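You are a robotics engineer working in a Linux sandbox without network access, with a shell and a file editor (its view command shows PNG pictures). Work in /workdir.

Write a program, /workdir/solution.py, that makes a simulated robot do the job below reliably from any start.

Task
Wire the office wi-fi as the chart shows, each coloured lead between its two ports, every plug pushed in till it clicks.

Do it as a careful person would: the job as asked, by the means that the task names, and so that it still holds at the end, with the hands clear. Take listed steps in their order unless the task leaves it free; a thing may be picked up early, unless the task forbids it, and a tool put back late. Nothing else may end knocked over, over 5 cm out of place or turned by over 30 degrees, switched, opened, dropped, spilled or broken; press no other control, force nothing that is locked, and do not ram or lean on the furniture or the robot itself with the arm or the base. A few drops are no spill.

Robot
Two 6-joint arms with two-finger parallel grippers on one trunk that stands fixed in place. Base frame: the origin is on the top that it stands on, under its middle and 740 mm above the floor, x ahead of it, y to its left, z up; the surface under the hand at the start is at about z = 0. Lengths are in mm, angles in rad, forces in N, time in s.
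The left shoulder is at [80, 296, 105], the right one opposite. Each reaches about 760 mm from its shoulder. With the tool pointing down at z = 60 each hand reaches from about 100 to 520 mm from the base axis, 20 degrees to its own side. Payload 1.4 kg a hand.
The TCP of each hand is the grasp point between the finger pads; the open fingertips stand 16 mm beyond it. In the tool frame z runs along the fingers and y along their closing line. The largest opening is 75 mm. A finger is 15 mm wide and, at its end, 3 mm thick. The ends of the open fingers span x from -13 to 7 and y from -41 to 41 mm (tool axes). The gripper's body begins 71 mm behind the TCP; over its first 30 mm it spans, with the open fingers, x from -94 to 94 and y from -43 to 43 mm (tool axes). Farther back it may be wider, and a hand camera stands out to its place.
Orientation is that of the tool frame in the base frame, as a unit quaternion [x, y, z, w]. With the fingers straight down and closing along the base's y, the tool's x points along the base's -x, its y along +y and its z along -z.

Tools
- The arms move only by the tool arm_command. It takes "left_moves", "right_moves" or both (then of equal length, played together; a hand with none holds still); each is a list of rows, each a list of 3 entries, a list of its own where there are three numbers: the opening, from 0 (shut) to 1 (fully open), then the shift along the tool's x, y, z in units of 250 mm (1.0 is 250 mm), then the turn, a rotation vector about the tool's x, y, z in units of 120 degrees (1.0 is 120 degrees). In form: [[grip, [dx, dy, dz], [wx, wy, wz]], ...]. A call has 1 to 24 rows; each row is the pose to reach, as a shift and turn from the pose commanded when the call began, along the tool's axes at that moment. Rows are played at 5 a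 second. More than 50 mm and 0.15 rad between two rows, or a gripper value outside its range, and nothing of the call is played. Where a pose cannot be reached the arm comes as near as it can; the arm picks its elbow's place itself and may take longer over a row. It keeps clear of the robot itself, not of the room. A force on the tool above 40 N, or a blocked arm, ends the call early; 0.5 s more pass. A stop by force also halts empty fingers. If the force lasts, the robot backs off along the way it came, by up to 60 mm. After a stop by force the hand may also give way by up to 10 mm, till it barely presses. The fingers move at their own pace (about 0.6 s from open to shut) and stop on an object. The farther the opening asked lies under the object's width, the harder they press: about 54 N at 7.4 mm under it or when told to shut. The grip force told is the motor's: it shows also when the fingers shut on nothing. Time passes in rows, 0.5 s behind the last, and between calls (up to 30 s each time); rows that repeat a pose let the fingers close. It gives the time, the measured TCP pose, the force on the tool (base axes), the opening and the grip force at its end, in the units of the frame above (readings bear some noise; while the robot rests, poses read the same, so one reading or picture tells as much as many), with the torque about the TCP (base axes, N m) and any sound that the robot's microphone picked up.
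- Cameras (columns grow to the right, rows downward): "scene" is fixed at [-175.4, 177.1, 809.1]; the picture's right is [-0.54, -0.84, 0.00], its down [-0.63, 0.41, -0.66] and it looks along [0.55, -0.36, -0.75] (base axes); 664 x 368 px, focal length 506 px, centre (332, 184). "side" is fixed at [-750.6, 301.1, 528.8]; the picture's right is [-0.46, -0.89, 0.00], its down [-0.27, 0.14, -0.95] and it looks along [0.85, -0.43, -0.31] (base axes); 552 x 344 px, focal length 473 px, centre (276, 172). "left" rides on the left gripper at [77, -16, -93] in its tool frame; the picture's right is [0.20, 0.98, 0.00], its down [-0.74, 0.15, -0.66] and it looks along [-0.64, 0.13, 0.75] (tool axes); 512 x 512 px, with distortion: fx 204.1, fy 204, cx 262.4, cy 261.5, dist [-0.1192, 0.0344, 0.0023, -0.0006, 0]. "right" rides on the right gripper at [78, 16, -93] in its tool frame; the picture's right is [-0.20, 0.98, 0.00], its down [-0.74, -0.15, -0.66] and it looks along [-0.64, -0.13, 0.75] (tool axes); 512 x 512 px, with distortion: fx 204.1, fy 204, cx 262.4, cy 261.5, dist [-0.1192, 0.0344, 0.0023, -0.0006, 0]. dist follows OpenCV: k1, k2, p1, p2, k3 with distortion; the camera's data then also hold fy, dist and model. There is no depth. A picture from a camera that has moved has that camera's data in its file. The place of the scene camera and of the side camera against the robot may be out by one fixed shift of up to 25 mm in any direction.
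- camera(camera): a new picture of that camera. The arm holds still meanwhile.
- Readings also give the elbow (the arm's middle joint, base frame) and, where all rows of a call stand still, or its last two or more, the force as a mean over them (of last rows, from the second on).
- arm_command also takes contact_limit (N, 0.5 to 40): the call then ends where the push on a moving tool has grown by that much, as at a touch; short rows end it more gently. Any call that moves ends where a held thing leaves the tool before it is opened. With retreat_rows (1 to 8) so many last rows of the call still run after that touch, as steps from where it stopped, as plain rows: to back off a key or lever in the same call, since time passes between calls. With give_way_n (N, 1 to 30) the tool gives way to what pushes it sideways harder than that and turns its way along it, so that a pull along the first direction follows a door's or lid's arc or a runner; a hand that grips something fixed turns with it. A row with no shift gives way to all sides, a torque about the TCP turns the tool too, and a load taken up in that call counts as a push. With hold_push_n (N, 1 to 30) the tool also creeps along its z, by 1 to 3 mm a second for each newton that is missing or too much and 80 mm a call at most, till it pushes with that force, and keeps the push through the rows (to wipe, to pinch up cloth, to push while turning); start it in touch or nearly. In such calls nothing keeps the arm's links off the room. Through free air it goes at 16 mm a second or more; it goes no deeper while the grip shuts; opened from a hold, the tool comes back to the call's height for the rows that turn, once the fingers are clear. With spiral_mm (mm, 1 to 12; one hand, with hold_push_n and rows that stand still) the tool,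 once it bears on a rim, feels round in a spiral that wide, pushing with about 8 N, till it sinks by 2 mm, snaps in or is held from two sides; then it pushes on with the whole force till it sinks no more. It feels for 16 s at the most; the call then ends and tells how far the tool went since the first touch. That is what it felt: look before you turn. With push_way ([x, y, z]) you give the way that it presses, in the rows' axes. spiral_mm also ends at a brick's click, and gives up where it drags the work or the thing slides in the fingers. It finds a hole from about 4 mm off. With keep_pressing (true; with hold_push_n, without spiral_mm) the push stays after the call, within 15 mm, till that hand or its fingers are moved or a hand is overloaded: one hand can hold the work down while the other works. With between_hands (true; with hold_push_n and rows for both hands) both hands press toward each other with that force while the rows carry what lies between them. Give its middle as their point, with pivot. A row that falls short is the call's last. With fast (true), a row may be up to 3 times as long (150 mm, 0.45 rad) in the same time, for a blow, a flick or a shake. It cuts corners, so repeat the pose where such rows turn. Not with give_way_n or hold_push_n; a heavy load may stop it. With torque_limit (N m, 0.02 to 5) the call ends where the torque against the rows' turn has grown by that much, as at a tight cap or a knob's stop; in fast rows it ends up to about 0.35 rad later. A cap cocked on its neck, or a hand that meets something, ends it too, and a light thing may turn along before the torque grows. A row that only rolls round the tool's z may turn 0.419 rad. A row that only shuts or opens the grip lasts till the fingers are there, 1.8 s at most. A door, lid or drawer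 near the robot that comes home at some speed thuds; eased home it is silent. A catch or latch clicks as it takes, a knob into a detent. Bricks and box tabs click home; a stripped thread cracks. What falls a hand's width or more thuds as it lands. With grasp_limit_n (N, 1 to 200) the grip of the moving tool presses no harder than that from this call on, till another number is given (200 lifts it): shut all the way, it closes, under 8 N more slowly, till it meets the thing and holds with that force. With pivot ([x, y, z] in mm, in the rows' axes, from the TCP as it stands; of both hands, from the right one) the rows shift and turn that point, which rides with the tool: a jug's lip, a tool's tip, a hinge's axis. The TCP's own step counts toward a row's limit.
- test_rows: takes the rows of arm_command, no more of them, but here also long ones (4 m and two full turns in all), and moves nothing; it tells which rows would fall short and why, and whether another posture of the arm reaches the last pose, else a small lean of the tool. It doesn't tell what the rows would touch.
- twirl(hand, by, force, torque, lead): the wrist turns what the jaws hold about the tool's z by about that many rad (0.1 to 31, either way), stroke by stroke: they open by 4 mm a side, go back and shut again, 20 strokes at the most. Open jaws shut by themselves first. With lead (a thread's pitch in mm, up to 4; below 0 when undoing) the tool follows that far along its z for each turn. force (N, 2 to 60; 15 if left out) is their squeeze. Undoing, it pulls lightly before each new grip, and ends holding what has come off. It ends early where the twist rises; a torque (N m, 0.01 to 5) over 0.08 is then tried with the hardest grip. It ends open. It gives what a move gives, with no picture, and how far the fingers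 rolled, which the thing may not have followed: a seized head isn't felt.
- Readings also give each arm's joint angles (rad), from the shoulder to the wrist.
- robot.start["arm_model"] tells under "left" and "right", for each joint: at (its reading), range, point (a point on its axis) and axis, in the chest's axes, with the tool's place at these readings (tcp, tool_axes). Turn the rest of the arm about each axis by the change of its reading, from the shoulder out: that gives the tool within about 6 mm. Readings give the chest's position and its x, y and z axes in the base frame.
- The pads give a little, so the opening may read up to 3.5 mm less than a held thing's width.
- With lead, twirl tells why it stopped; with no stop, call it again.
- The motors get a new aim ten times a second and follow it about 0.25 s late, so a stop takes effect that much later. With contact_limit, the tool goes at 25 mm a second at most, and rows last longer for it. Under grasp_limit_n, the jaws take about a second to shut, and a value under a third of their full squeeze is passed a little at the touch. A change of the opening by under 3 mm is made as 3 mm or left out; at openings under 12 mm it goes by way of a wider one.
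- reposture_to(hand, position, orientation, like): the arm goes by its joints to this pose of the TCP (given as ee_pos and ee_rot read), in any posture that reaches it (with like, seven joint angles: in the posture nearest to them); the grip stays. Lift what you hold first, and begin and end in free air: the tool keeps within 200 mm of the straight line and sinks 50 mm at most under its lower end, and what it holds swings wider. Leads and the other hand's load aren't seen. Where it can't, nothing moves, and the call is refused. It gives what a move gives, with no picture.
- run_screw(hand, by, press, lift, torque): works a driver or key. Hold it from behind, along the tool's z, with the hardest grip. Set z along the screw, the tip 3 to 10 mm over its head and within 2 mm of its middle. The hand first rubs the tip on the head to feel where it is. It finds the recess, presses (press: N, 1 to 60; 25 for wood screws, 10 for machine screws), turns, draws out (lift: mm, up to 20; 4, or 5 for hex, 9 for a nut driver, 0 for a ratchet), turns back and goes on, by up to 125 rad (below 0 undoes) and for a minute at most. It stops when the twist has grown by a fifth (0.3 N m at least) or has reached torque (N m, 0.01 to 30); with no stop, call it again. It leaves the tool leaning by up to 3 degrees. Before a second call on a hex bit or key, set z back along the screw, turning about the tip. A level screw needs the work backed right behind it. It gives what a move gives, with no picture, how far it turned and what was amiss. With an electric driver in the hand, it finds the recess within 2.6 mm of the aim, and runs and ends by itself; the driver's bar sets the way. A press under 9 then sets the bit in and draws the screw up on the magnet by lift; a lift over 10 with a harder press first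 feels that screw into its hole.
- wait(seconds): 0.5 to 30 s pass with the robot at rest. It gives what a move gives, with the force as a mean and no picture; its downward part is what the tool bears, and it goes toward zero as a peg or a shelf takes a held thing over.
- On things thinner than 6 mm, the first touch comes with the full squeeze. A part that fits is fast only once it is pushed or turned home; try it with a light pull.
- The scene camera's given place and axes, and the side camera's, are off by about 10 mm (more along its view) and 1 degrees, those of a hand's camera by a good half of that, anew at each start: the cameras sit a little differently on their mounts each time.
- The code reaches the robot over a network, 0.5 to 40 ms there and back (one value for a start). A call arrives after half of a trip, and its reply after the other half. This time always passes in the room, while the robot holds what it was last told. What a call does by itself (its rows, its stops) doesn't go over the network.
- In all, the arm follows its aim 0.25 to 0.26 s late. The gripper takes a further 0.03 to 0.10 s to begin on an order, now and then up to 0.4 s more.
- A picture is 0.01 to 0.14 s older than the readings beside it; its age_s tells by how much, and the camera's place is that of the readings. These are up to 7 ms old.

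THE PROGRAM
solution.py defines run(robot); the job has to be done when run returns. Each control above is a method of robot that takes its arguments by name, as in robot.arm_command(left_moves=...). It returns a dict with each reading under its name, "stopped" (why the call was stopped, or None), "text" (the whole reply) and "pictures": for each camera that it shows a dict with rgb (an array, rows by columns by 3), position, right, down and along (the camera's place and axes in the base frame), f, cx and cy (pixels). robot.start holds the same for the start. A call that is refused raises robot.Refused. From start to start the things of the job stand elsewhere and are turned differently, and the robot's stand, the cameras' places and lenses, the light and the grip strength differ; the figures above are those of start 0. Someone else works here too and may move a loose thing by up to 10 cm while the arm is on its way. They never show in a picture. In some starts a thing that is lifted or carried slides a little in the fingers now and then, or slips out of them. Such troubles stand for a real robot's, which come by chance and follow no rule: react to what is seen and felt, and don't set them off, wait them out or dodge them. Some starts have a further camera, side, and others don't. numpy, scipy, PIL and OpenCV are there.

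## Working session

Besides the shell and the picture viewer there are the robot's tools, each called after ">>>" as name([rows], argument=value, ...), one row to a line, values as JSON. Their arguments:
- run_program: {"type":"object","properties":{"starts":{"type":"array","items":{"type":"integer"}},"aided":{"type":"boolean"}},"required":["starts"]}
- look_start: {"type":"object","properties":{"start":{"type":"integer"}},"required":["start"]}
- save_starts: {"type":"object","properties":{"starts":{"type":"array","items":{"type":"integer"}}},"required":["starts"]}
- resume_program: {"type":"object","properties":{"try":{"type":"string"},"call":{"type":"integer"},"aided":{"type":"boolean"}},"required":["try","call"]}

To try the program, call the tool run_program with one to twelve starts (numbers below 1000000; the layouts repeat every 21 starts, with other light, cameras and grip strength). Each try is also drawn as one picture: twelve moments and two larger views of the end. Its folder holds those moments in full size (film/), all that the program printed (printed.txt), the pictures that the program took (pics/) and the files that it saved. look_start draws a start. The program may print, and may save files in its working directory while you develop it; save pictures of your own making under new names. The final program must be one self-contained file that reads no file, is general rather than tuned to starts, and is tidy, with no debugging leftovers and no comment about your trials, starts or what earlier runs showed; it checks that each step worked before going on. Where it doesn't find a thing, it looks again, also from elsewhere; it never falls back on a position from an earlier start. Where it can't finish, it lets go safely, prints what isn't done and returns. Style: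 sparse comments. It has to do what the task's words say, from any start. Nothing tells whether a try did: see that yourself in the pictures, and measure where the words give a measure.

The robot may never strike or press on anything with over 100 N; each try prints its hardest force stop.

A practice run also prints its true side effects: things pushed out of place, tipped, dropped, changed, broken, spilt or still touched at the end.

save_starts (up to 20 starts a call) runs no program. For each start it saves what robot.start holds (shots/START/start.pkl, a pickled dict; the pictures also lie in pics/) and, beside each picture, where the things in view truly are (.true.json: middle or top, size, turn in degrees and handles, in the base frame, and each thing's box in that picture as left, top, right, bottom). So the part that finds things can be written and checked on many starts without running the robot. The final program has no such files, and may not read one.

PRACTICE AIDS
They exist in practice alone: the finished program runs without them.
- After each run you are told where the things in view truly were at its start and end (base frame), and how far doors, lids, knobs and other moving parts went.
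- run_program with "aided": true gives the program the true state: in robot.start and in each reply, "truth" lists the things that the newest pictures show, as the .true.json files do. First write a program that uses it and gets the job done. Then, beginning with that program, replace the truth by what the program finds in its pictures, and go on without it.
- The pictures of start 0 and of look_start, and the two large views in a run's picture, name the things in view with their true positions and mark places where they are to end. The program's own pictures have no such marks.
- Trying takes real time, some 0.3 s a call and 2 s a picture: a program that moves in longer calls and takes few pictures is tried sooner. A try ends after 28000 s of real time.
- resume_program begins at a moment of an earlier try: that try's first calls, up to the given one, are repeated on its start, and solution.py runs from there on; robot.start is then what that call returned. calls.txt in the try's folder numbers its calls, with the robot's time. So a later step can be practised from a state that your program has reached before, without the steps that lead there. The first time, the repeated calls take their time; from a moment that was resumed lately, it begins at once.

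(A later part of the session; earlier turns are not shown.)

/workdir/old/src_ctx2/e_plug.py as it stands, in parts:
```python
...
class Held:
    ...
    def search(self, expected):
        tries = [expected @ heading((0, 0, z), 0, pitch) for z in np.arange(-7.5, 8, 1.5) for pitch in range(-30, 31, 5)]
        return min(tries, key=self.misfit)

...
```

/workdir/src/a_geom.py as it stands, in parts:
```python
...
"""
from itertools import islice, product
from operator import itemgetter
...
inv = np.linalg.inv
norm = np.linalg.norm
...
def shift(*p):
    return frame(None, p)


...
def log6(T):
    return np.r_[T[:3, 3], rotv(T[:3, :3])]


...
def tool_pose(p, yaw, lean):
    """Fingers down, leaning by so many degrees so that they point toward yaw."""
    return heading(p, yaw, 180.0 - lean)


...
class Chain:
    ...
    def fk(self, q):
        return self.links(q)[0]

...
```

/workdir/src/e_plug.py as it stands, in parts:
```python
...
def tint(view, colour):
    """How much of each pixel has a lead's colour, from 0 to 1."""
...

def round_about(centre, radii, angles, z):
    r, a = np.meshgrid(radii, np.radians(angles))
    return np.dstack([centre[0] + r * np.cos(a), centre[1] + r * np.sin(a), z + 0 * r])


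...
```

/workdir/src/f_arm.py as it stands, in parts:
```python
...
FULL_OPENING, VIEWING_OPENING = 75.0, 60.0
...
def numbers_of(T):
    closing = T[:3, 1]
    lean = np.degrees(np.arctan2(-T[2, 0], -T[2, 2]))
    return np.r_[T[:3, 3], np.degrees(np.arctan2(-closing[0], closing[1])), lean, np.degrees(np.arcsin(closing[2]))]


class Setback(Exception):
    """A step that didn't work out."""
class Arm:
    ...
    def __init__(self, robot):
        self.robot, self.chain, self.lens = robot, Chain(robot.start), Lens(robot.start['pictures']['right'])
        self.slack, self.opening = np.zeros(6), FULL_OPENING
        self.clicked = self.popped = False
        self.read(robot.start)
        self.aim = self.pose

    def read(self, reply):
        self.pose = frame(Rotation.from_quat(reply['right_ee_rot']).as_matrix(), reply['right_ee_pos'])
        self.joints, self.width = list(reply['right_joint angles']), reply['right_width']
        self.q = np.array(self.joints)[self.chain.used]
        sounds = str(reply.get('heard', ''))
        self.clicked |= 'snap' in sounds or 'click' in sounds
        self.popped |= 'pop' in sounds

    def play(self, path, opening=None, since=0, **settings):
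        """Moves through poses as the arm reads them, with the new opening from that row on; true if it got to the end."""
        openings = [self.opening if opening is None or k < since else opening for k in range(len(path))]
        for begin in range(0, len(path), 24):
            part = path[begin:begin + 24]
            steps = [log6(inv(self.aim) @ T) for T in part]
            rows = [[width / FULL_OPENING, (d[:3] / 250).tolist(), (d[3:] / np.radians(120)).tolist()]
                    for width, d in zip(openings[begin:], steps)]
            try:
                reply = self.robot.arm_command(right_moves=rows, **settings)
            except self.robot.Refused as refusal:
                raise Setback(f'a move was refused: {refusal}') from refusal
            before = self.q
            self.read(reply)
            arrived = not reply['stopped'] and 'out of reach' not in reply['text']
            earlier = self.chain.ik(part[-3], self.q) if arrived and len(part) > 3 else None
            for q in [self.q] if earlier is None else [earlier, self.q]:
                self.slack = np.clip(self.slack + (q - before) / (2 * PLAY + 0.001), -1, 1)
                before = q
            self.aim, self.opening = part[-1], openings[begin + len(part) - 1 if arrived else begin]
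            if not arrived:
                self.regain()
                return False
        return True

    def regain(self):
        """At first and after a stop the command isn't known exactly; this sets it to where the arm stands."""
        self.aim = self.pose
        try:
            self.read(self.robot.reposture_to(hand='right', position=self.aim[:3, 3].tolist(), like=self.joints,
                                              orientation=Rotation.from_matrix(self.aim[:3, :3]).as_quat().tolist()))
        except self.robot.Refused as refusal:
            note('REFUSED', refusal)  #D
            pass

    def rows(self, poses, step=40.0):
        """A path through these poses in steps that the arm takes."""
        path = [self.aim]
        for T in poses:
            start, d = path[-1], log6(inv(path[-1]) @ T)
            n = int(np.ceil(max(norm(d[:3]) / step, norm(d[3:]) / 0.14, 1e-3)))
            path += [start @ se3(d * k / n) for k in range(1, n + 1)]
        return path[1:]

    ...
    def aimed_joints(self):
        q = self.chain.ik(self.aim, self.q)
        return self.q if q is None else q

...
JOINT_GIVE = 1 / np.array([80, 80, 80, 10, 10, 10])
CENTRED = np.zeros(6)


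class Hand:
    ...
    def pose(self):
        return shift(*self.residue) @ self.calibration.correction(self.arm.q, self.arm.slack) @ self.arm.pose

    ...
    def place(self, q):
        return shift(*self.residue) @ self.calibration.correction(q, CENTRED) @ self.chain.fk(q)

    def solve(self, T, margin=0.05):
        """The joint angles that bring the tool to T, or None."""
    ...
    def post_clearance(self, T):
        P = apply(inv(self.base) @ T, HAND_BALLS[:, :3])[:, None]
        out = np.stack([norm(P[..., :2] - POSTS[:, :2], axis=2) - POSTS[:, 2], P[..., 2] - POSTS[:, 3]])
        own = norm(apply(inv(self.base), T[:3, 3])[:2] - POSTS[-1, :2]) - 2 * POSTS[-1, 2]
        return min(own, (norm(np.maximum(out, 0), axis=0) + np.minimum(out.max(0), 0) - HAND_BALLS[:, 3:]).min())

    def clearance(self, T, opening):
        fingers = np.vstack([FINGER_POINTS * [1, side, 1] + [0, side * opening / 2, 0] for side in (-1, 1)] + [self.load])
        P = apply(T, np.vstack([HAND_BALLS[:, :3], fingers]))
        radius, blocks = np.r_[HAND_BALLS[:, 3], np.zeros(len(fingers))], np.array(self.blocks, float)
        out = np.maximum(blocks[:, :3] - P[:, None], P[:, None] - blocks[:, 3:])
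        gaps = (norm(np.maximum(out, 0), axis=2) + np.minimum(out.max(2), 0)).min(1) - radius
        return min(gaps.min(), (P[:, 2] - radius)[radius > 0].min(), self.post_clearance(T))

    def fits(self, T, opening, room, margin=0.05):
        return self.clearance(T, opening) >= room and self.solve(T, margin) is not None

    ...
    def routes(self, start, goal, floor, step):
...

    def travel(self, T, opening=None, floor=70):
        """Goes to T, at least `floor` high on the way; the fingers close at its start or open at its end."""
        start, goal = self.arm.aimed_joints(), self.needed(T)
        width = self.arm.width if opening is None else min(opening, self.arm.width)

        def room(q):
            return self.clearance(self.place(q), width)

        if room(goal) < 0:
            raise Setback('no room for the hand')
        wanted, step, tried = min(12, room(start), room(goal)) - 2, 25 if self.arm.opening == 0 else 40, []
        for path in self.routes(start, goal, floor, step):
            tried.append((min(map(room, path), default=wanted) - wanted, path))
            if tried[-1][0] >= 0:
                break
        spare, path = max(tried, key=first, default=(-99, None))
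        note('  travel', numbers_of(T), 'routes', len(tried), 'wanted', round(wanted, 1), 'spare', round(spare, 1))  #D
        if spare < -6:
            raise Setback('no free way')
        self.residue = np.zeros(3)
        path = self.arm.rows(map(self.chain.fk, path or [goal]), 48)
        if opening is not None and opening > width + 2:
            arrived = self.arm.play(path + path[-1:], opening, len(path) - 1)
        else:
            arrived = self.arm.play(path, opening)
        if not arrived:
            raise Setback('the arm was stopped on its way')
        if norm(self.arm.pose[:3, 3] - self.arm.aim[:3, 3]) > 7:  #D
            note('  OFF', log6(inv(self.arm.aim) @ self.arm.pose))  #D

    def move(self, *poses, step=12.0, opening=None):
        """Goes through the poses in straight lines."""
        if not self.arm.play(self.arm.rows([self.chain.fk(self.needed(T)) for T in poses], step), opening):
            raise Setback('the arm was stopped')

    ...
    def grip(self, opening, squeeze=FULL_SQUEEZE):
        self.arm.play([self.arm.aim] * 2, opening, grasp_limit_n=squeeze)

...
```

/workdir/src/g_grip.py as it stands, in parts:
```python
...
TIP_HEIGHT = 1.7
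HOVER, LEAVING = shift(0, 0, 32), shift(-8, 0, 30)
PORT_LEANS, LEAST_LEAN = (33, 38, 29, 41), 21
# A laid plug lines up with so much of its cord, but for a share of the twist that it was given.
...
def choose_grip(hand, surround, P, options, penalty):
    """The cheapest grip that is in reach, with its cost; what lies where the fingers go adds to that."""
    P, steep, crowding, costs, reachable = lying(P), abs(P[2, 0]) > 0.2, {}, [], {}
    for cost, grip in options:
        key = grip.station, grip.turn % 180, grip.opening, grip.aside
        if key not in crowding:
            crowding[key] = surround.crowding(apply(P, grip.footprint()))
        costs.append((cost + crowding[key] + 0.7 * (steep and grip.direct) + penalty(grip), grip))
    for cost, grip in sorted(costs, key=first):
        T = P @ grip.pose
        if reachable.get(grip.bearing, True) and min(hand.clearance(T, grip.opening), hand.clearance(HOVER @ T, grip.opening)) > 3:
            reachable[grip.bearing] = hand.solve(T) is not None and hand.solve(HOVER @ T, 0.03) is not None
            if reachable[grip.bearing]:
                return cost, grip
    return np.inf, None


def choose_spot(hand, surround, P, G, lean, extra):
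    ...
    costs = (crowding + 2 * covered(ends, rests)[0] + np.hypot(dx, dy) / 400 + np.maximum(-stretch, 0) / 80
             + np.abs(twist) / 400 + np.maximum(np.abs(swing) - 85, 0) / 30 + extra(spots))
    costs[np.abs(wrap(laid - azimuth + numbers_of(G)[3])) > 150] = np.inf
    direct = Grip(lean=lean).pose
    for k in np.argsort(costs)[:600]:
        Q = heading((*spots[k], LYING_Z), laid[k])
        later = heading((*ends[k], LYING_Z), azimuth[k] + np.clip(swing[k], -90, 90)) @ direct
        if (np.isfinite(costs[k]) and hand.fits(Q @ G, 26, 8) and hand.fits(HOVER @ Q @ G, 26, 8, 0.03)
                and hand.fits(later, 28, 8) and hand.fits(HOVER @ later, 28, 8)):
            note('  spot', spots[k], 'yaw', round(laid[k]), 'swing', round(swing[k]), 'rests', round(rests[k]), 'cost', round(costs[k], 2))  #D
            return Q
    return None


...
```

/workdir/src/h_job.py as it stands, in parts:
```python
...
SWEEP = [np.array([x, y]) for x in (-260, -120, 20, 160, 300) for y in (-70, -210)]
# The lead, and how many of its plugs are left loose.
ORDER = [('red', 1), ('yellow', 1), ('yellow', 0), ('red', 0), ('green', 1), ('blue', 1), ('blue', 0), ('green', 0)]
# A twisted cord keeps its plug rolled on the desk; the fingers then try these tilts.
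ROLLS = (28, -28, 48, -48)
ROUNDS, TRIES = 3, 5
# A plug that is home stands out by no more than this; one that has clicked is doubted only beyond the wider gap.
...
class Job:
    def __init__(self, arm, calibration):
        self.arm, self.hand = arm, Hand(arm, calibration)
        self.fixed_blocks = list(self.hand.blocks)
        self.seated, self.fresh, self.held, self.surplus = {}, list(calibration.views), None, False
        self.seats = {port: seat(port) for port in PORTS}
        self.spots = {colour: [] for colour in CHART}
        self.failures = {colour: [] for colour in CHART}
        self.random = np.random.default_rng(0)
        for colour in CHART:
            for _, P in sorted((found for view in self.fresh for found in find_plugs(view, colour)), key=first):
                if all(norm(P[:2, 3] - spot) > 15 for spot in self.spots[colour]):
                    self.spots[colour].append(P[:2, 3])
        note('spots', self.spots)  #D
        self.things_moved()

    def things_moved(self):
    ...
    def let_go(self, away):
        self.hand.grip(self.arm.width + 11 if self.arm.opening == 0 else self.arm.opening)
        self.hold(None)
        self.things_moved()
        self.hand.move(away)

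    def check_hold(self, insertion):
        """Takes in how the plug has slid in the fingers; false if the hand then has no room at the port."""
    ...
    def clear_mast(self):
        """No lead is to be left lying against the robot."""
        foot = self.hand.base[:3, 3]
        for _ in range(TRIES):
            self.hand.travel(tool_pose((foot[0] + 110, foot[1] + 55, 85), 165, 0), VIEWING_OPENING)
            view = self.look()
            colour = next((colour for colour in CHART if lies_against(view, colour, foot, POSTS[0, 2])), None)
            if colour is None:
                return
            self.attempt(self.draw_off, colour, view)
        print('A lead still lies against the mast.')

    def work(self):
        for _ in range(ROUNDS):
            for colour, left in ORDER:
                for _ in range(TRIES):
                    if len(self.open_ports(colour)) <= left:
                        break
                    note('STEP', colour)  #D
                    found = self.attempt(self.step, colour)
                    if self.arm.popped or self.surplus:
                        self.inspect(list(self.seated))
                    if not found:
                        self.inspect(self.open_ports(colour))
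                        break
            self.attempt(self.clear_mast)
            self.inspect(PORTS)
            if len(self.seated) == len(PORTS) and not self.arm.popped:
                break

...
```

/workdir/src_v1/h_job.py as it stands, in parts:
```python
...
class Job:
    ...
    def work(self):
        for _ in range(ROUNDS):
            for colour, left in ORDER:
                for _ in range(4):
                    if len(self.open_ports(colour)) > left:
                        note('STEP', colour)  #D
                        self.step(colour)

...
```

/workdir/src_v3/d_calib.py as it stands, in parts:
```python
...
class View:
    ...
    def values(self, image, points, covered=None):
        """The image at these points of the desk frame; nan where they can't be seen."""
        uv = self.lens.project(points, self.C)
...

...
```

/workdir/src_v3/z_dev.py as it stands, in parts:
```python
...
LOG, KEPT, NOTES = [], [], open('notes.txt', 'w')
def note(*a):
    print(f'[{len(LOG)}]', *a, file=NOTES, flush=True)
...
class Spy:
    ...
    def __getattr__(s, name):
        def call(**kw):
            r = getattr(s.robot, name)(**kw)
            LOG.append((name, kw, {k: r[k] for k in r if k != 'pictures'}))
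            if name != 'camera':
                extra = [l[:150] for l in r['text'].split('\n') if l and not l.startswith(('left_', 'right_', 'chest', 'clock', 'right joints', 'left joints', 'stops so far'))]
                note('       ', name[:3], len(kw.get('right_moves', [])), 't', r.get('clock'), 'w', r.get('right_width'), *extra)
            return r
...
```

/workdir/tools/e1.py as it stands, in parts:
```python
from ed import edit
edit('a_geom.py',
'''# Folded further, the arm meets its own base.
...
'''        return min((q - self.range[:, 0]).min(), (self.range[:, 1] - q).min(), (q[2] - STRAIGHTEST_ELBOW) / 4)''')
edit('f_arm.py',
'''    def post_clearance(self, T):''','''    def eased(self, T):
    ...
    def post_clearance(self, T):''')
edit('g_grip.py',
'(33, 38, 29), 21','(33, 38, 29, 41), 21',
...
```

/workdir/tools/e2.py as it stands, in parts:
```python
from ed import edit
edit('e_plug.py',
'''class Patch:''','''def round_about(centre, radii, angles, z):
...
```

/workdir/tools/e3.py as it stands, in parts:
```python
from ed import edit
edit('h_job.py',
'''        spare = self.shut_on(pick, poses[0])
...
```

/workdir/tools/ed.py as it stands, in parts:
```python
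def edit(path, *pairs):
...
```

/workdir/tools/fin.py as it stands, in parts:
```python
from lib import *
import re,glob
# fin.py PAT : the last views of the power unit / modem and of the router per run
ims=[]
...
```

View /workdir/view/a.png

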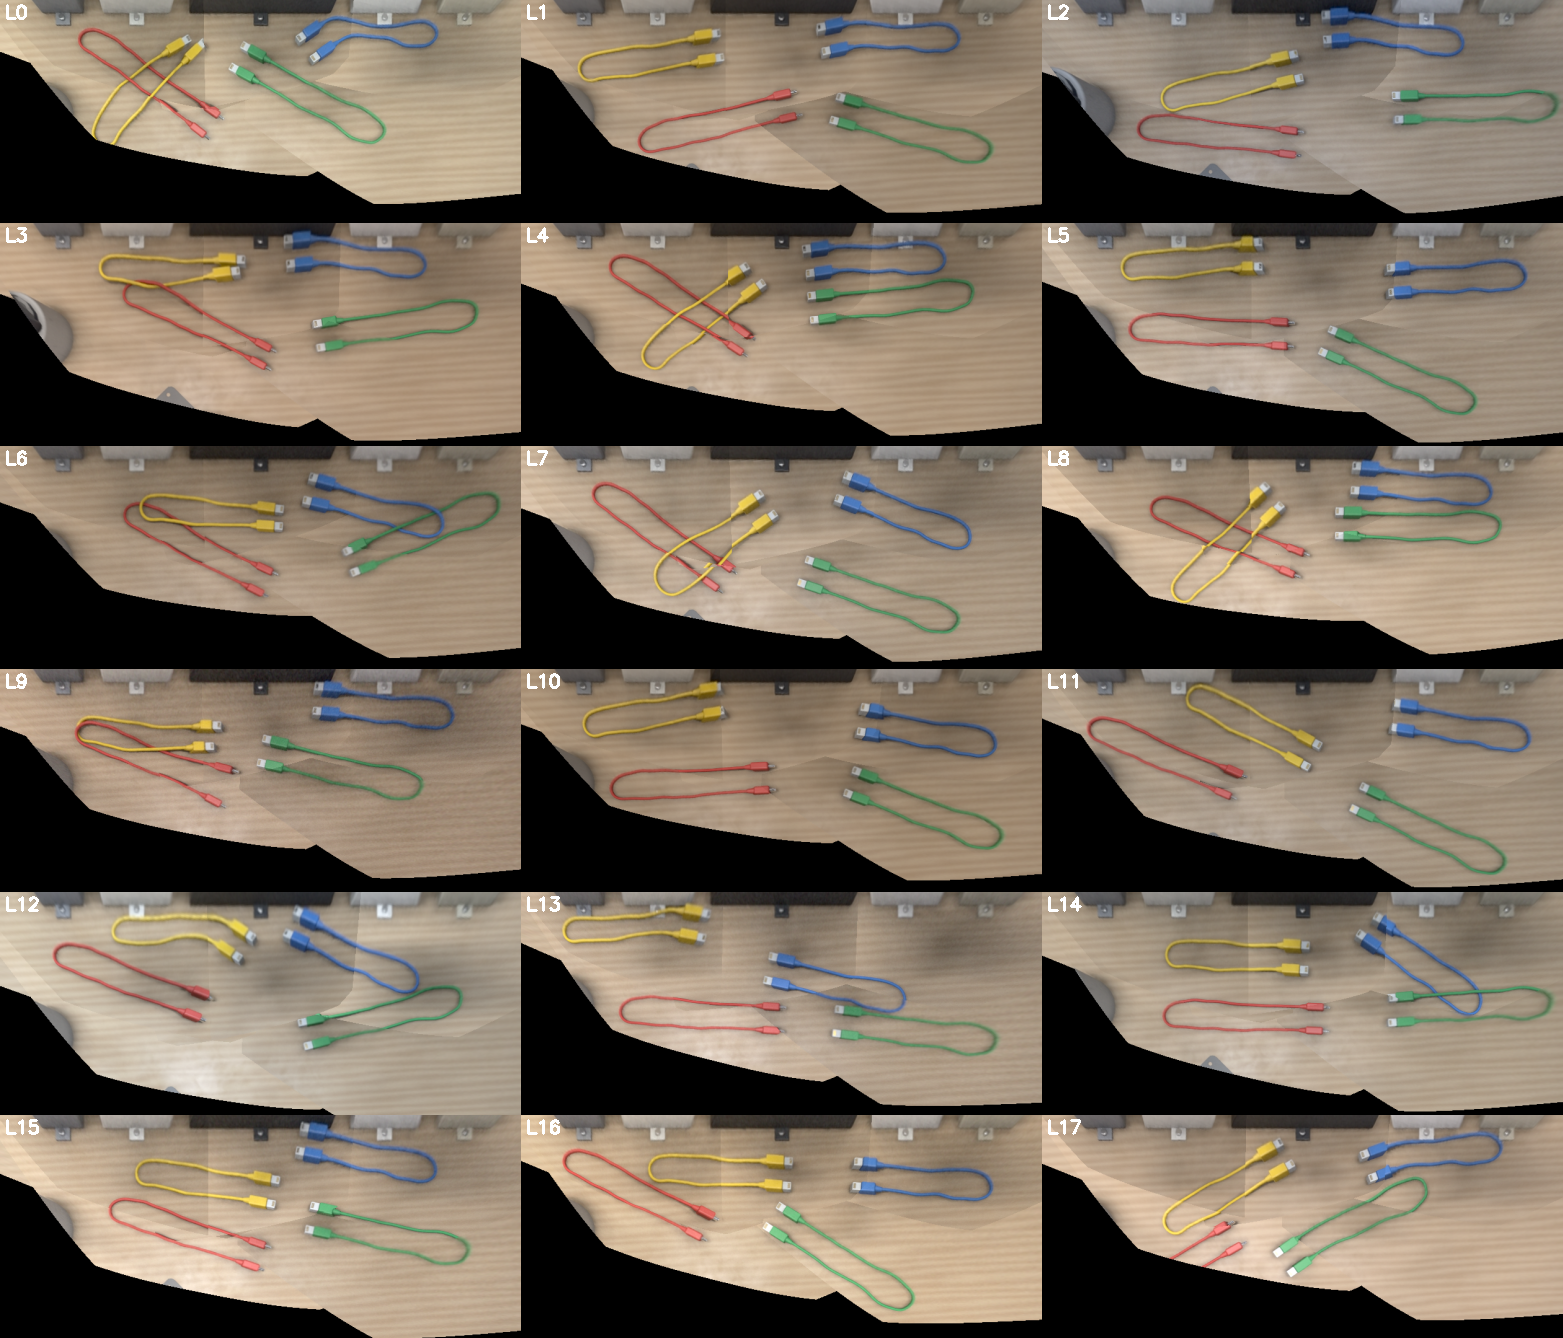

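```bash
cd /workdir; cp -r src src_v4; cd tools; head -12 ../src/a_geom.py; cat > e4.py <<'EOF'
from ed import edit
edit('a_geom.py','from itertools','import re\nfrom itertools')
edit('f_arm.py',
("    def play(self, path","            try:\n                reply = self.robot.arm_command"),
'''    def encoded(self, path, openings):
        steps = [log6(inv(self.aim) @ T) for T in path]
        return [[width / FULL_OPENING, (d[:3] / 250).tolist(), (d[3:] / np.radians(120)).tolist()] for width, d in zip(openings, steps)]

    def short_rows(self, path, opening):
        """The numbers of those rows of a path that the robot would cut short; nothing moves."""
        try:
            text = self.robot.test_rows(right_moves=self.encoded(path, [opening] * len(path)))['text']
        except self.robot.Refused:
            return []
        found = re.search(r'fall short: rows? ([\\d, ]+)', text)
        return [int(k) for k in re.findall(r'\\d+', found[1])] if found else []

    def play(self, path, opening=None, since=0, **settings):
        """Moves through poses as the arm reads them, with the new opening from that row on; true if it got to the end."""
        openings = [self.opening if opening is None or k < since else opening for k in range(len(path))]
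        for begin in range(0, len(path), 24):
            part = path[begin:begin + 24]
''',
"right_moves=rows, **settings","right_moves=self.encoded(part, openings[begin:]), **settings",
('''        """At first and after a stop''',"        self.aim = self.pose\n        try"),
'''        """Stops, and the robot's guard of its own body, change the command; this sets it to where the arm stands."""
''',
("    def travel(self","    def move(self"),
'''    def permitted(self, path, ends, opening):
        """Whether the robot's guard of its own body lets a path pass; a setback if it bars the poses at its end."""
        if min(self.post_clearance(self.place(q)) for q in path + ends) > 45:
            return True
        joints = path[::1 + len(path) // 18] + ends
        short = self.arm.short_rows([self.chain.fk(q) for q in joints], opening)
        if short and short[-1] > len(joints) - len(ends):
            raise Setback("the hand would meet the robot's body")
        return not short

    def way(self, poses, opening, floor):
        """A free path in the joints to the first of these poses, at least `floor` high; the others must be permitted too."""
        start, ends = self.arm.aimed_joints(), list(map(self.needed, poses))
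        width = min(opening, self.arm.width)

        def room(q):
            return self.clearance(self.place(q), width)

        if room(ends[0]) < 0:
            raise Setback('no room for the hand')
        wanted, tried = min(12, room(start), room(ends[0])) - 2, []
        for path in self.routes(start, ends[0], floor, 25 if self.arm.opening == 0 else 40):
            spare = min(map(room, path), default=wanted) - wanted
            if spare > -6 and self.permitted(path, ends, opening):
                tried.append((spare, path or ends[:1]))
                if spare >= 0:
                    break
        if not tried:
            raise Setback('no free way')
        return max(tried, key=first)[1]

    def gets_to(self, T, opening):
        """Whether there is a way to the place over T, and down to it with some play."""
        try:
            self.way([HOVER @ T] + [shift(x, y, -2) @ T for x, y in product((-3, 3), repeat=2)], opening, 55)
            return True
        except Setback as setback:  #D
            note('  barred', numbers_of(T), setback)  #D
            return False  #D
        except Setback:
            return False

    def travel(self, T, opening=None, floor=70):
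        """Goes to T; the fingers close at the start or open at the end."""
        arm = self.arm
        path = arm.rows(map(self.chain.fk, self.way([T], opening or arm.width, floor)), 48)
        note('  travel', numbers_of(T))  #D
        self.residue = np.zeros(3)
        opens = opening is not None and opening > arm.width + 2
        if not (arm.play(path + path[-1:], opening, len(path) - 1) if opens else arm.play(path, opening)):
            raise Setback('the arm was stopped on its way')
        if norm(arm.pose[:3, 3] - arm.aim[:3, 3]) > 5.5:
            note('  OFF', log6(inv(self.arm.aim) @ self.arm.pose))  #D
            arm.regain()
            arm.play(arm.rows(path[-1:]))

''',
"CENTRED = np.zeros(6)\n","CENTRED = np.zeros(6)\nHOVER, LEAVING = shift(0, 0, 32), shift(-8, 0, 30)\n")
edit('g_grip.py',"HOVER, LEAVING = shift(0, 0, 32), shift(-8, 0, 30)\n","",
'''            reachable[grip.bearing] = hand.solve(T) is not None and hand.solve(HOVER @ T, 0.03) is not None
''','''            reachable[grip.bearing] = hand.solve(T) is not None and hand.solve(HOVER @ T, 0.03) is not None and hand.gets_to(T, grip.opening)
''',
"and hand.fits(HOVER @ later, 28, 8)):","and hand.fits(HOVER @ later, 28, 8) and hand.gets_to(Q @ G, 26)):")
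edit('e_plug.py',"def round_about(",'''def lies_across(views, upper, lower):
    """Whether one lead shows over another: it has that one's colour on both sides."""
    x, y = np.meshgrid(np.arange(-420, 420.0), np.arange(-340, 0.0))
    steps = [np.round(d * np.array([np.cos(a), np.sin(a)])).astype(int) for d in (4.5, 7) for a in np.arange(12) * np.pi / 12]
    area = 0
    for view in views:
        top, under = (np.nan_to_num(view.values(tint(view, colour), np.dstack([x, y, 4 + 0 * x]))) for colour in (upper, lower))
        flanked = np.max([np.minimum(np.roll(under, step, (0, 1)), np.roll(under, -step, (0, 1))) for step in steps], 0)
        area += (np.minimum(top, flanked) - under > 0.4).sum()
    note('across', area)  #D
    return area > 20 * len(views)


def round_about(''')
edit('h_job.py',
("# The lead, and how many","# A twisted cord"),
'''# The steps: a lead, and how many of its plugs are left loose. Red goes first unless yellow lies across it.
RED_FIRST, YELLOW_FIRST = [('red', 1), ('yellow', 1), ('yellow', 0)], [('yellow', 1), ('yellow', 0), ('red', 1)]
LATER_STEPS = [('red', 0), ('green', 1), ('blue', 1), ('blue', 0), ('green', 0)]
''',
"ROUNDS, TRIES = 3, 5","ROUNDS, TRIES = 3, 8",
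"        note('spots', self.spots)  #D\n","        note('spots', self.spots)  #D\n        self.order = (YELLOW_FIRST if lies_across(self.fresh, 'yellow', 'red') else RED_FIRST) + LATER_STEPS\n",
"in ORDER:","in self.order:",
"        self.hand.move(away)\n","        self.hand.move(away)\n        self.arm.regain()\n",
"        for _ in range(TRIES):\n            self.hand.travel(tool_pose((foot","        for _ in range(4):\n            self.hand.travel(tool_pose((foot")
edit('z_dev.py',"            LOG.append((name, kw,","""            if name == 'test_rows':
                note('        test', len(kw['right_moves']), r['text'][:130])
                return r
            LOG.append((name, kw,""")
EOF
python e4.py; ./build.sh z_dev.py; cat sm.py
```

```text
"""Wires the office wi-fi with the right arm and its hand camera.

Lengths are in mm. The desk frame has its origin under the middle of the router's front:
x runs along the row of boxes, y into their fronts, z up.
"""
from itertools import islice, product
from operator import itemgetter

import cv2
import numpy as np
from scipy.ndimage import map_coordinates
from scipy.spatial.transform import Rotation
built 1996
import sys,re,glob,os
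# one-line story per run
for run in sorted(glob.glob('/workdir/runs/'+sys.argv[1]), key=lambda r:(r.split('/')[-1][:3], int(r.split('start')[-1]))):
    if not os.path.exists(run+'/notes.txt'): continue
    out=[]; t=0; view=0
    for l in open(run+'/notes.txt'):
        m=re.match(r'\[(\d+)\]\s+(.*)',l)
        if not m: continue
        s=m[2]
        if x:=re.search(r' t ([\d.]+) w',s): t=float(x[1])
        if x:=re.match(r'view (\d+)',s): view=int(x[1])+1
        if s.startswith('STEP'): out.append(f'| {s[5:6].upper()}{view}')
        elif s.startswith('option'): pass
        elif s.startswith('gripped'):
            w=float(s.split()[-1]); out.append(f'w{w:.0f}' if not (12.3<w<13.6 or 10.4<w<11.6) else '')
        elif s.startswith('spot '): out.append('lay')
        elif s.startswith('captured'): k=s.split()[-1]; out.append('' if k=='0' else f't{k}')
        elif s.startswith('pressed'): out.append('' if '24' in s else 'p')
        elif s.startswith('SEATED'): out.append('OK' if s.endswith('True') else 'held?')
        elif s.startswith('SETBACK'): out.append('!'+s[8:].replace('the ','')[:28]+'!')
        elif s.startswith('INSPECT'):
            o,b=s.split()[-2:]
            if not (b=='True' and o in ('-1','0','1','2')): out.append(f'[{s[8:]}]')
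        elif s.startswith('CRASH'): out.append('CRASH')
        if 'heard' in s and 'pop' in s: out.append('POP')
        if 'heard' in s and 'thud' in s: out.append('THUD')
        if 'stopped' in s and 'force' in s: out.append('FORCE')
    print(run.split('/')[-1], f'{t:.0f}s', re.sub(' +',' ',' '.join(out)))
```

```bash
cd /workdir/tools; cat > e5.py <<'EOF'
from ed import edit
edit('f_arm.py',
'''            if not arrived:
                self.regain()
''','''            if not arrived:
                self.aim = self.pose
                self.regain()
''',
('''        self.aim = self.pose
        try:
            self.read(self.robot.reposture_to''',"    def rows(self"),
'''        pose = self.pose
        with suppress(self.robot.Refused):
            self.read(self.robot.reposture_to(hand='right', position=pose[:3, 3].tolist(), like=self.joints,
                                              orientation=Rotation.from_matrix(pose[:3, :3]).as_quat().tolist()))
            self.aim = pose
        if self.aim is not pose:  #D
            note('REFUSED regain')  #D

''')
edit('a_geom.py','from itertools','from contextlib import suppress\nfrom itertools')
s=open('sm.py').read()
s=s.replace("        elif s.startswith('CRASH')","        elif s.startswith('barred'): out.append('x')\n        elif s.startswith('OFF'): out.append('OFF')\n        elif s.startswith('REFUSED'): out.append('REF')\n        elif s.startswith('CRASH')")
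open('sm.py','w').write(s)
EOF
python e5.py; ./build.sh z_dev.py
```

```text
built 1998
```

>>> run_program(starts=[63,66,80,60,61,62,67,70,71,72])

```text
start 63: the program ran to its end; ended at 538 s after 338 calls; force stops 0; side effects: none; picture: runs/018_start63/film.png
truly, at the start (base frame, mm): red lead middle [160.0, -60.0, 4.0]; red plug middle [162.0, -197.0, 6.0], turned -173.0 degrees; red plug middle [200.0, -191.0, 6.0], turned -170.0 degrees; yellow lead middle [118.0, -87.0, 5.0]; yellow plug middle [241.0, -104.0, 7.0], turned -91.0 degrees; yellow plug middle [228.0, -77.0, 6.0], turned -104.0 degrees; blue lead middle [488.0, -296.0, 3.0]; blue plug middle [394.0, -252.0, 6.0], turned 80.0 degrees; blue plug middle [400.0, -214.0, 6.0], turned 80.0 degrees; green lead middle [337.0, -316.0, 3.0]; green plug middle [279.0, -189.0, 6.0], turned 17.0 degrees; green plug middle [315.0, -178.0, 6.0], turned 17.0 degrees; wiring chart middle [519.0, 33.0, 163.0], turned -42.0 degrees
truly, at the end (base frame, mm): red lead middle [155.0, -40.0, 25.0]; red plug middle [299.0, -88.0, 38.0], turned -46.0 degrees; red plug middle [132.0, 81.0, 38.0], turned -42.0 degrees; yellow lead middle [208.0, -65.0, 42.0]; yellow plug middle [339.0, -124.0, 38.0], turned -48.0 degrees; yellow plug middle [218.0, -2.0, 38.0], turned -45.0 degrees; blue lead middle [380.0, -258.0, 30.0]; blue plug middle [378.0, -164.0, 38.0], turned -41.0 degrees; blue plug middle [500.0, -284.0, 38.0], turned -45.0 degrees; green lead middle [418.0, -374.0, 18.0]; green plug middle [415.0, -201.0, 38.0], turned -44.0 degrees; green plug middle [592.0, -376.0, 38.0], turned -47.0 degrees; wiring chart middle [519.0, 33.0, 163.0], turned -42.0 degrees
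Setback: the arm was stopped on its way.
All four leads are plugged in.

start 66: the program ran to its end; ended at 990 s after 892 calls; force stops 0; side effects: none; picture: runs/018_start66/film.png
truly, at the start (base frame, mm): red lead middle [191.0, -141.0, 4.0]; red plug middle [219.0, -277.0, 6.0], turned -164.0 degrees; red plug middle [245.0, -263.0, 6.0], turned -163.0 degrees; yellow lead middle [208.0, -54.0, 5.0]; yellow plug middle [281.0, -140.0, 6.0], turned -128.0 degrees; yellow plug middle [302.0, -131.0, 6.0], turned -138.0 degrees; blue lead middle [471.0, -288.0, 3.0]; blue plug middle [380.0, -217.0, 6.0], turned 51.0 degrees; blue plug middle [404.0, -187.0, 6.0], turned 51.0 degrees; green lead middle [445.0, -407.0, 3.0]; green plug middle [323.0, -342.0, 6.0], turned 54.0 degrees; green plug middle [345.0, -311.0, 6.0], turned 54.0 degrees; wiring chart middle [541.0, 17.0, 163.0], turned -45.0 degrees
truly, at the end (base frame, mm): red lead middle [180.0, -29.0, 35.0]; red plug middle [300.0, -88.0, 38.0], turned 135.0 degrees; red plug middle [132.0, 81.0, 38.0], turned -42.0 degrees; yellow lead middle [199.0, -129.0, 21.0]; yellow plug middle [339.0, -124.0, 38.0], turned -46.0 degrees; yellow plug middle [217.0, -3.0, 38.0], turned -43.0 degrees; blue lead middle [373.0, -291.0, 21.0]; blue plug middle [500.0, -284.0, 38.0], turned -45.0 degrees; blue plug middle [378.0, -162.0, 38.0], turned -45.0 degrees; green lead middle [419.0, -374.0, 19.0]; green plug middle [416.0, -200.0, 38.0], turned -45.0 degrees; green plug middle [592.0, -376.0, 38.0], turned -45.0 degrees; wiring chart middle [541.0, 17.0, 163.0], turned -45.0 degrees
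Setback: the fingers met something on their way down.
Setback: the cord is not where it was seen.
Setback: the cord was not found at the mast.
A lead still lies against the mast.
Setback: the arm was stopped on its way.
Setback: the plug is not where it was seen.
Setback: the cord is not where it was seen.
Setback: the cord lies out of reach.
Setback: the cord lies out of reach.
Setback: the cord is not where it was seen.
A lead still lies against the mast.
All four leads are plugged in.

start 80: the program ran to its end; ended at 481 s after 345 calls; force stops 0; side effects: none; picture: runs/018_start80/film.png
truly, at the start (base frame, mm): red lead middle [24.0, -141.0, 3.0]; red plug middle [151.0, -195.0, 6.0], turned -105.0 degrees; red plug middle [160.0, -158.0, 6.0], turned -105.0 degrees; yellow lead middle [182.0, -111.0, 3.0]; yellow plug middle [291.0, -161.0, 6.0], turned -106.0 degrees; yellow plug middle [301.0, -125.0, 6.0], turned -106.0 degrees; blue lead middle [509.0, -327.0, 3.0]; blue plug middle [404.0, -279.0, 6.0], turned 65.0 degrees; blue plug middle [420.0, -245.0, 6.0], turned 65.0 degrees; green lead middle [344.0, -307.0, 3.0]; green plug middle [209.0, -289.0, 6.0], turned 80.0 degrees; green plug middle [215.0, -252.0, 6.0], turned 80.0 degrees; wiring chart middle [541.0, 17.0, 163.0], turned -45.0 degrees
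truly, at the end (base frame, mm): red lead middle [130.0, -88.0, 18.0]; red plug middle [300.0, -88.0, 38.0], turned -45.0 degrees; red plug middle [131.0, 82.0, 38.0], turned -44.0 degrees; yellow lead middle [197.0, -135.0, 19.0]; yellow plug middle [338.0, -124.0, 38.0], turned -48.0 degrees; yellow plug middle [217.0, -2.0, 38.0], turned -45.0 degrees; blue lead middle [383.0, -255.0, 20.0]; blue plug middle [500.0, -284.0, 38.0], turned -45.0 degrees; blue plug middle [378.0, -162.0, 38.0], turned -45.0 degrees; green lead middle [448.0, -339.0, 18.0]; green plug middle [416.0, -200.0, 38.0], turned -45.0 degrees; green plug middle [592.0, -377.0, 38.0], turned -45.0 degrees; wiring chart middle [541.0, 17.0, 163.0], turned -45.0 degrees
All four leads are plugged in.

start 60: the program ran to its end; ended at 372 s after 245 calls; force stops 0; side effects: none; picture: runs/018_start60/film.png
truly, at the start (base frame, mm): red lead middle [120.0, -150.0, 3.0]; red plug middle [209.0, -255.0, 6.0], turned -132.0 degrees; red plug middle [234.0, -227.0, 6.0], turned -132.0 degrees; yellow lead middle [159.0, -2.0, 3.0]; yellow plug middle [204.0, -112.0, 6.0], turned -151.0 degrees; yellow plug middle [237.0, -93.0, 6.0], turned -151.0 degrees; blue lead middle [439.0, -324.0, 4.0]; blue plug middle [353.0, -244.0, 6.0], turned 37.0 degrees; blue plug middle [381.0, -217.0, 6.0], turned 37.0 degrees; green lead middle [497.0, -433.0, 3.0]; green plug middle [372.0, -367.0, 6.0], turned 55.0 degrees; green plug middle [398.0, -340.0, 7.0], turned 57.0 degrees; wiring chart middle [560.0, 5.0, 163.0], turned -45.0 degrees
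truly, at the end (base frame, mm): red lead middle [130.0, -88.0, 20.0]; red plug middle [300.0, -88.0, 39.0], turned -45.0 degrees; red plug middle [131.0, 81.0, 38.0], turned -45.0 degrees; yellow lead middle [202.0, -141.0, 20.0]; yellow plug middle [339.0, -124.0, 38.0], turned -45.0 degrees; yellow plug middle [217.0, -2.0, 38.0], turned -45.0 degrees; blue lead middle [397.0, -317.0, 28.0]; blue plug middle [378.0, -163.0, 38.0], turned -42.0 degrees; blue plug middle [500.0, -285.0, 38.0], turned -45.0 degrees; green lead middle [419.0, -362.0, 24.0]; green plug middle [416.0, -200.0, 38.0], turned -45.0 degrees; green plug middle [591.0, -376.0, 38.0], turned -47.0 degrees; wiring chart middle [560.0, 5.0, 163.0], turned -45.0 degrees
All four leads are plugged in.

start 61: the program ran to its end; ended at 380 s after 242 calls; force stops 0; side effects: none; picture: runs/018_start61/film.png
truly, at the start (base frame, mm): red lead middle [207.0, -77.0, 3.0]; red plug middle [230.0, -212.0, 6.0], turned -163.0 degrees; red plug middle [266.0, -201.0, 6.0], turned -163.0 degrees; yellow lead middle [227.0, 33.0, 5.0]; yellow plug middle [274.0, -69.0, 6.0], turned -159.0 degrees; yellow plug middle [309.0, -55.0, 6.0], turned -159.0 degrees; blue lead middle [497.0, -359.0, 3.0]; blue plug middle [454.0, -248.0, 6.0], turned 12.0 degrees; blue plug middle [492.0, -240.0, 6.0], turned 12.0 degrees; green lead middle [386.0, -405.0, 3.0]; green plug middle [307.0, -291.0, 6.0], turned 27.0 degrees; green plug middle [341.0, -274.0, 6.0], turned 27.0 degrees; wiring chart middle [503.0, 115.0, 163.0], turned -46.0 degrees
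truly, at the end (base frame, mm): red lead middle [170.0, -50.0, 28.0]; red plug middle [335.0, -52.0, 39.0], turned -136.0 degrees; red plug middle [167.0, 117.0, 38.0], turned -44.0 degrees; yellow lead middle [245.0, -89.0, 22.0]; yellow plug middle [253.0, 33.0, 38.0], turned -45.0 degrees; yellow plug middle [375.0, -88.0, 38.0], turned -47.0 degrees; blue lead middle [398.0, -265.0, 20.0]; blue plug middle [413.0, -127.0, 38.0], turned -45.0 degrees; blue plug middle [535.0, -249.0, 38.0], turned -45.0 degrees; green lead middle [454.0, -338.0, 19.0]; green plug middle [452.0, -165.0, 38.0], turned -45.0 degrees; green plug middle [627.0, -341.0, 38.0], turned -45.0 degrees; wiring chart middle [503.0, 115.0, 163.0], turned -46.0 degrees
All four leads are plugged in.

start 62: the program ran to its end; ended at 429 s after 281 calls; force stops 1, the hardest at 42 N; side effects: none; picture: runs/018_start62/film.png
truly, at the start (base frame, mm): red lead middle [135.0, -181.0, 3.0]; red plug middle [225.0, -285.0, 6.0], turned -131.0 degrees; red plug middle [250.0, -257.0, 6.0], turned -131.0 degrees; yellow lead middle [147.0, 26.0, 3.0]; yellow plug middle [205.0, -75.0, 6.0], turned -147.0 degrees; yellow plug middle [237.0, -54.0, 6.0], turned -147.0 degrees; blue lead middle [459.0, -299.0, 3.0]; blue plug middle [355.0, -241.0, 6.0], turned 52.0 degrees; blue plug middle [379.0, -211.0, 6.0], turned 52.0 degrees; green lead middle [403.0, -451.0, 3.0]; green plug middle [324.0, -336.0, 6.0], turned 26.0 degrees; green plug middle [358.0, -319.0, 6.0], turned 26.0 degrees; wiring chart middle [533.0, 28.0, 163.0], turned -43.0 degrees
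truly, at the end (base frame, mm): red lead middle [129.0, -88.0, 20.0]; red plug middle [300.0, -88.0, 38.0], turned -45.0 degrees; red plug middle [131.0, 82.0, 39.0], turned -46.0 degrees; yellow lead middle [209.0, -130.0, 21.0]; yellow plug middle [217.0, -2.0, 38.0], turned -44.0 degrees; yellow plug middle [339.0, -124.0, 38.0], turned -46.0 degrees; blue lead middle [355.0, -289.0, 22.0]; blue plug middle [378.0, -162.0, 38.0], turned -45.0 degrees; blue plug middle [499.0, -284.0, 38.0], turned -48.0 degrees; green lead middle [418.0, -373.0, 19.0]; green plug middle [416.0, -200.0, 38.0], turned -45.0 degrees; green plug middle [591.0, -376.0, 38.0], turned -47.0 degrees; wiring chart middle [533.0, 28.0, 163.0], turned -43.0 degrees
Setback: the cord was not found at the mast.
Setback: the cord was not found at the mast.
Setback: the cord was not found at the mast.
Setback: the cord was not found at the mast.
A lead still lies against the mast.
All four leads are plugged in.

start 67: the program ran to its end; ended at 416 s after 265 calls; force stops 0; side effects: none; picture: runs/018_start67/film.png
truly, at the start (base frame, mm): red lead middle [173.0, -73.0, 4.0]; red plug middle [186.0, -211.0, 7.0], turned -168.0 degrees; red plug middle [215.0, -201.0, 7.0], turned -172.0 degrees; yellow lead middle [153.0, -132.0, 5.0]; yellow plug middle [269.0, -168.0, 6.0], turned -99.0 degrees; yellow plug middle [269.0, -130.0, 7.0], turned -101.0 degrees; blue lead middle [469.0, -287.0, 4.0]; blue plug middle [369.0, -224.0, 6.0], turned 54.0 degrees; blue plug middle [392.0, -194.0, 6.0], turned 54.0 degrees; green lead middle [441.0, -352.0, 3.0]; green plug middle [322.0, -281.0, 6.0], turned 51.0 degrees; green plug middle [346.0, -251.0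, 6.0], turned 51.0 degrees; wiring chart middle [498.0, 46.0, 163.0], turned -47.0 degrees
truly, at the end (base frame, mm): red lead middle [174.0, -47.0, 28.0]; red plug middle [132.0, 81.0, 39.0], turned -43.0 degrees; red plug middle [300.0, -88.0, 39.0], turned 135.0 degrees; yellow lead middle [193.0, -129.0, 19.0]; yellow plug middle [339.0, -124.0, 38.0], turned -47.0 degrees; yellow plug middle [217.0, -2.0, 38.0], turned -46.0 degrees; blue lead middle [373.0, -291.0, 22.0]; blue plug middle [500.0, -284.0, 38.0], turned -45.0 degrees; blue plug middle [378.0, -162.0, 38.0], turned -45.0 degrees; green lead middle [419.0, -374.0, 20.0]; green plug middle [416.0, -200.0, 38.0], turned -45.0 degrees; green plug middle [592.0, -376.0, 38.0], turned -45.0 degrees; wiring chart middle [498.0, 46.0, 163.0], turned -47.0 degrees
Setback: a pose is out of reach.
Setback in putting down: no room for the hand.
All four leads are plugged in.

start 70: the program ran to its end; ended at 368 s after 264 calls; force stops 0; side effects: none; picture: runs/018_start70/film.png
truly, at the start (base frame, mm): red lead middle [141.0, -60.0, 3.0]; red plug middle [144.0, -197.0, 6.0], turned -171.0 degrees; red plug middle [182.0, -191.0, 6.0], turned -171.0 degrees; yellow lead middle [162.0, -152.0, 7.0]; yellow plug middle [273.0, -189.0, 6.0], turned -100.0 degrees; yellow plug middle [280.0, -152.0, 6.0], turned -100.0 degrees; blue lead middle [457.0, -365.0, 3.0]; blue plug middle [391.0, -265.0, 6.0], turned 24.0 degrees; blue plug middle [426.0, -250.0, 6.0], turned 24.0 degrees; green lead middle [335.0, -432.0, 3.0]; green plug middle [257.0, -317.0, 6.0], turned 26.0 degrees; green plug middle [291.0, -301.0, 6.0], turned 26.0 degrees; wiring chart middle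 [541.0, 17.0, 163.0], turned -45.0 degrees
truly, at the end (base frame, mm): red lead middle [138.0, -81.0, 30.0]; red plug middle [300.0, -88.0, 38.0], turned -141.0 degrees; red plug middle [131.0, 81.0, 39.0], turned -45.0 degrees; yellow lead middle [196.0, -136.0, 25.0]; yellow plug middle [339.0, -124.0, 38.0], turned -48.0 degrees; yellow plug middle [218.0, -2.0, 38.0], turned -45.0 degrees; blue lead middle [363.0, -300.0, 20.0]; blue plug middle [378.0, -162.0, 38.0], turned -45.0 degrees; blue plug middle [500.0, -285.0, 38.0], turned -45.0 degrees; green lead middle [419.0, -374.0, 20.0]; green plug middle [416.0, -201.0, 39.0], turned -45.0 degrees; green plug middle [592.0, -377.0, 38.0], turned -45.0 degrees; wiring chart middle [541.0, 17.0, 163.0], turned -45.0 degrees
All four leads are plugged in.

start 71: the program ran to its end; ended at 365 s after 247 calls; force stops 0; side effects: none; picture: runs/018_start71/film.png
truly, at the start (base frame, mm): red lead middle [186.0, -113.0, 3.0]; red plug middle [220.0, -246.0, 6.0], turned -157.0 degrees; red plug middle [255.0, -232.0, 6.0], turned -157.0 degrees; yellow lead middle [151.0, -148.0, 5.0]; yellow plug middle [266.0, -167.0, 7.0], turned -89.0 degrees; yellow plug middle [272.0, -129.0, 6.0], turned -90.0 degrees; blue lead middle [491.0, -323.0, 3.0]; blue plug middle [400.0, -247.0, 6.0], turned 41.0 degrees; blue plug middle [428.0, -222.0, 6.0], turned 41.0 degrees; green lead middle [443.0, -364.0, 3.0]; green plug middle [333.0, -279.0, 6.0], turned 45.0 degrees; green plug middle [360.0, -252.0, 6.0], turned 45.0 degrees; wiring chart middle [541.0, 17.0, 163.0], turned -45.0 degrees
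truly, at the end (base frame, mm): red lead middle [139.0, -82.0, 29.0]; red plug middle [300.0, -88.0, 39.0], turned -145.0 degrees; red plug middle [132.0, 82.0, 38.0], turned -44.0 degrees; yellow lead middle [197.0, -137.0, 25.0]; yellow plug middle [339.0, -124.0, 38.0], turned -48.0 degrees; yellow plug middle [218.0, -2.0, 38.0], turned -45.0 degrees; blue lead middle [373.0, -287.0, 23.0]; blue plug middle [500.0, -284.0, 38.0], turned -46.0 degrees; blue plug middle [378.0, -163.0, 38.0], turned -43.0 degrees; green lead middle [418.0, -373.0, 17.0]; green plug middle [416.0, -201.0, 38.0], turned -45.0 degrees; green plug middle [592.0, -376.0, 38.0], turned -47.0 degrees; wiring chart middle [541.0, 17.0, 163.0], turned -45.0 degrees
All four leads are plugged in.

start 72: the program ran to its end; ended at 337 s after 224 calls; force stops 0; side effects: none; picture: runs/018_start72/film.png
truly, at the start (base frame, mm): red lead middle [148.0, -80.0, 4.0]; red plug middle [177.0, -216.0, 6.0], turned -163.0 degrees; red plug middle [228.0, -193.0, 6.0], turned -150.0 degrees; yellow lead middle [160.0, -46.0, 4.0]; yellow plug middle [222.0, -141.0, 7.0], turned -133.0 degrees; yellow plug middle [254.0, -126.0, 6.0], turned -136.0 degrees; blue lead middle [496.0, -327.0, 3.0]; blue plug middle [406.0, -249.0, 6.0], turned 40.0 degrees; blue plug middle [435.0, -225.0, 6.0], turned 40.0 degrees; green lead middle [375.0, -352.0, 3.0]; green plug middle [285.0, -246.0, 6.0], turned 32.0 degrees; green plug middle [317.0, -226.0, 6.0], turned 32.0 degrees; wiring chart middle [560.0, -5.0, 163.0], turned -46.0 degrees
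truly, at the end (base frame, mm): red lead middle [149.0, -68.0, 32.0]; red plug middle [300.0, -88.0, 38.0], turned -45.0 degrees; red plug middle [132.0, 81.0, 38.0], turned -44.0 degrees; yellow lead middle [193.0, -83.0, 33.0]; yellow plug middle [339.0, -124.0, 38.0], turned -47.0 degrees; yellow plug middle [218.0, -2.0, 38.0], turned -45.0 degrees; blue lead middle [375.0, -291.0, 26.0]; blue plug middle [500.0, -284.0, 38.0], turned -45.0 degrees; blue plug middle [378.0, -163.0, 38.0], turned -43.0 degrees; green lead middle [417.0, -372.0, 18.0]; green plug middle [416.0, -200.0, 38.0], turned -45.0 degrees; green plug middle [592.0, -376.0, 38.0], turned -45.0 degrees; wiring chart middle [560.0, -5.0, 163.0], turned -46.0 degrees
All four leads are plugged in.
```

```bash
cd /workdir/tools; python sm.py '018*' | cut -c1-900; grep -h across ../runs/018*/notes.txt | tr '\n' ' '; grep -c " test " ../runs/018*/notes.txt | sed 's/.*018_//' | tr '\n' ' '
```

```text
018_start60 372s | R0 OK | Y11 OK | Y17 OK | R23 OK | G29 lay | G33 p p p OK | B39 OK | B45 p p OK | G52 lay | G56 OK
018_start61 380s | R0 t1 OK | Y11 OK | Y17 OK | R23 OK | G30 p p p p p p held? | B36 OK | B42 OK | G48 lay | G52 p p OK OFF [print server LAN 6 True] p OK
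018_start62 429s | R0 FORCE t1 OK | Y11 OK | Y17 t2 OK | R24 lay | R28 OK | G34 p p p p OK | B40 OFF OK | B46 t1 OK | G52 w2 lay | G56 OK !cord was not found at mast! !cord was not found at mast! !cord was not found at mast! !cord was not found at mast!
018_start63 538s | Y0 OK | Y11 OK | R17 lay !arm was stopped on its way! | R21 OK | R27 lay | R35 t1 p t2 OK | G42 t1 p p OK | B48 lay | B52 t2 p OK | B60 OK | G68 lay OFF | G73 t5 p p p p p OK
018_start66 990s | R0 t1 OK | Y11 OK | Y17 OK | R23 x x w2 lay | R31 w2 lay | R36 w2 lay | R41 x w2 lay | R46 x x x w2 lay | R50 x w2 lay | R55 w2 lay | R60 x x x w2 lay | G64 lay | G68 OK | B74 OK | B80 OK | G87 lay | G92 OK !fingers met something on the! x w3 !cord is not where it was see! !cord was not found at mast! [router 12 V IN inf False] | R115 w3 lay | R125 w2 lay | R135 x w2 lay | R139 !arm was stopped on its way! | R143 w3 lay | R148 w2 lay | R158 w2 lay | R166 !plug is not where it was see! !cord is not where it was see! !cord lies out of reach! !cord lies out of reach! !cord is not where it was see! [router 12 V IN inf False] | R185 x x w15 lay | R190 w15 OK [router WAN 3 True]
018_start67 416s | Y0 !a pose is out of reach! !in recovery no room for hand! | Y11 t1 OK | Y17 t1 OK | R23 t1 OK | R30 lay | R34 OK | G40 lay | G44 OK | B50 OK | B56 t1 OK | G63 OK
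018_start70 368s | Y0 OK | Y11 OK | R17 w8 lay | R21 OK | R27 w2 lay | R31 OK | G37 OK | B43 OK | B49 OK | G55 lay | G59 OK
018_start71 365s | Y0 OK | Y11 OK | R17 OK | R23 w2 lay | R28 OK | G34 t1 p p p p OK | B40 OK | B46 OK | G53 lay | G58 OK
018_start72 337s | R0 OK | Y11 t1 OK | Y17 OK | R23 lay | R27 OK | G33 OK | B39 OK | B45 OK | G51 OK
018_start80 481s | R0 t1 OK | Y11 OK | Y17 OK | R23 lay | R27 OK | G33 lay | G37 t2 p OK | B44 lay | B48 lay | B53 OK | B59 lay | B64 OK | G70 lay | G75 lay | G79 OK OFF
[12] across 0 [12] across 0 [12] across 0 [12] across 185 [12] across 61 [12] across 123 [12] across 257 [12] across 309 [12] across 42 [12] across 0 start60/notes.txt:18 start61/notes.txt:8 start62/notes.txt:24 start63/notes.txt:23 start66/notes.txt:224 start67/notes.txt:18 start70/notes.txt:30 start71/notes.txt:14 start72/notes.txt:24 start80/notes.txt:29 
```

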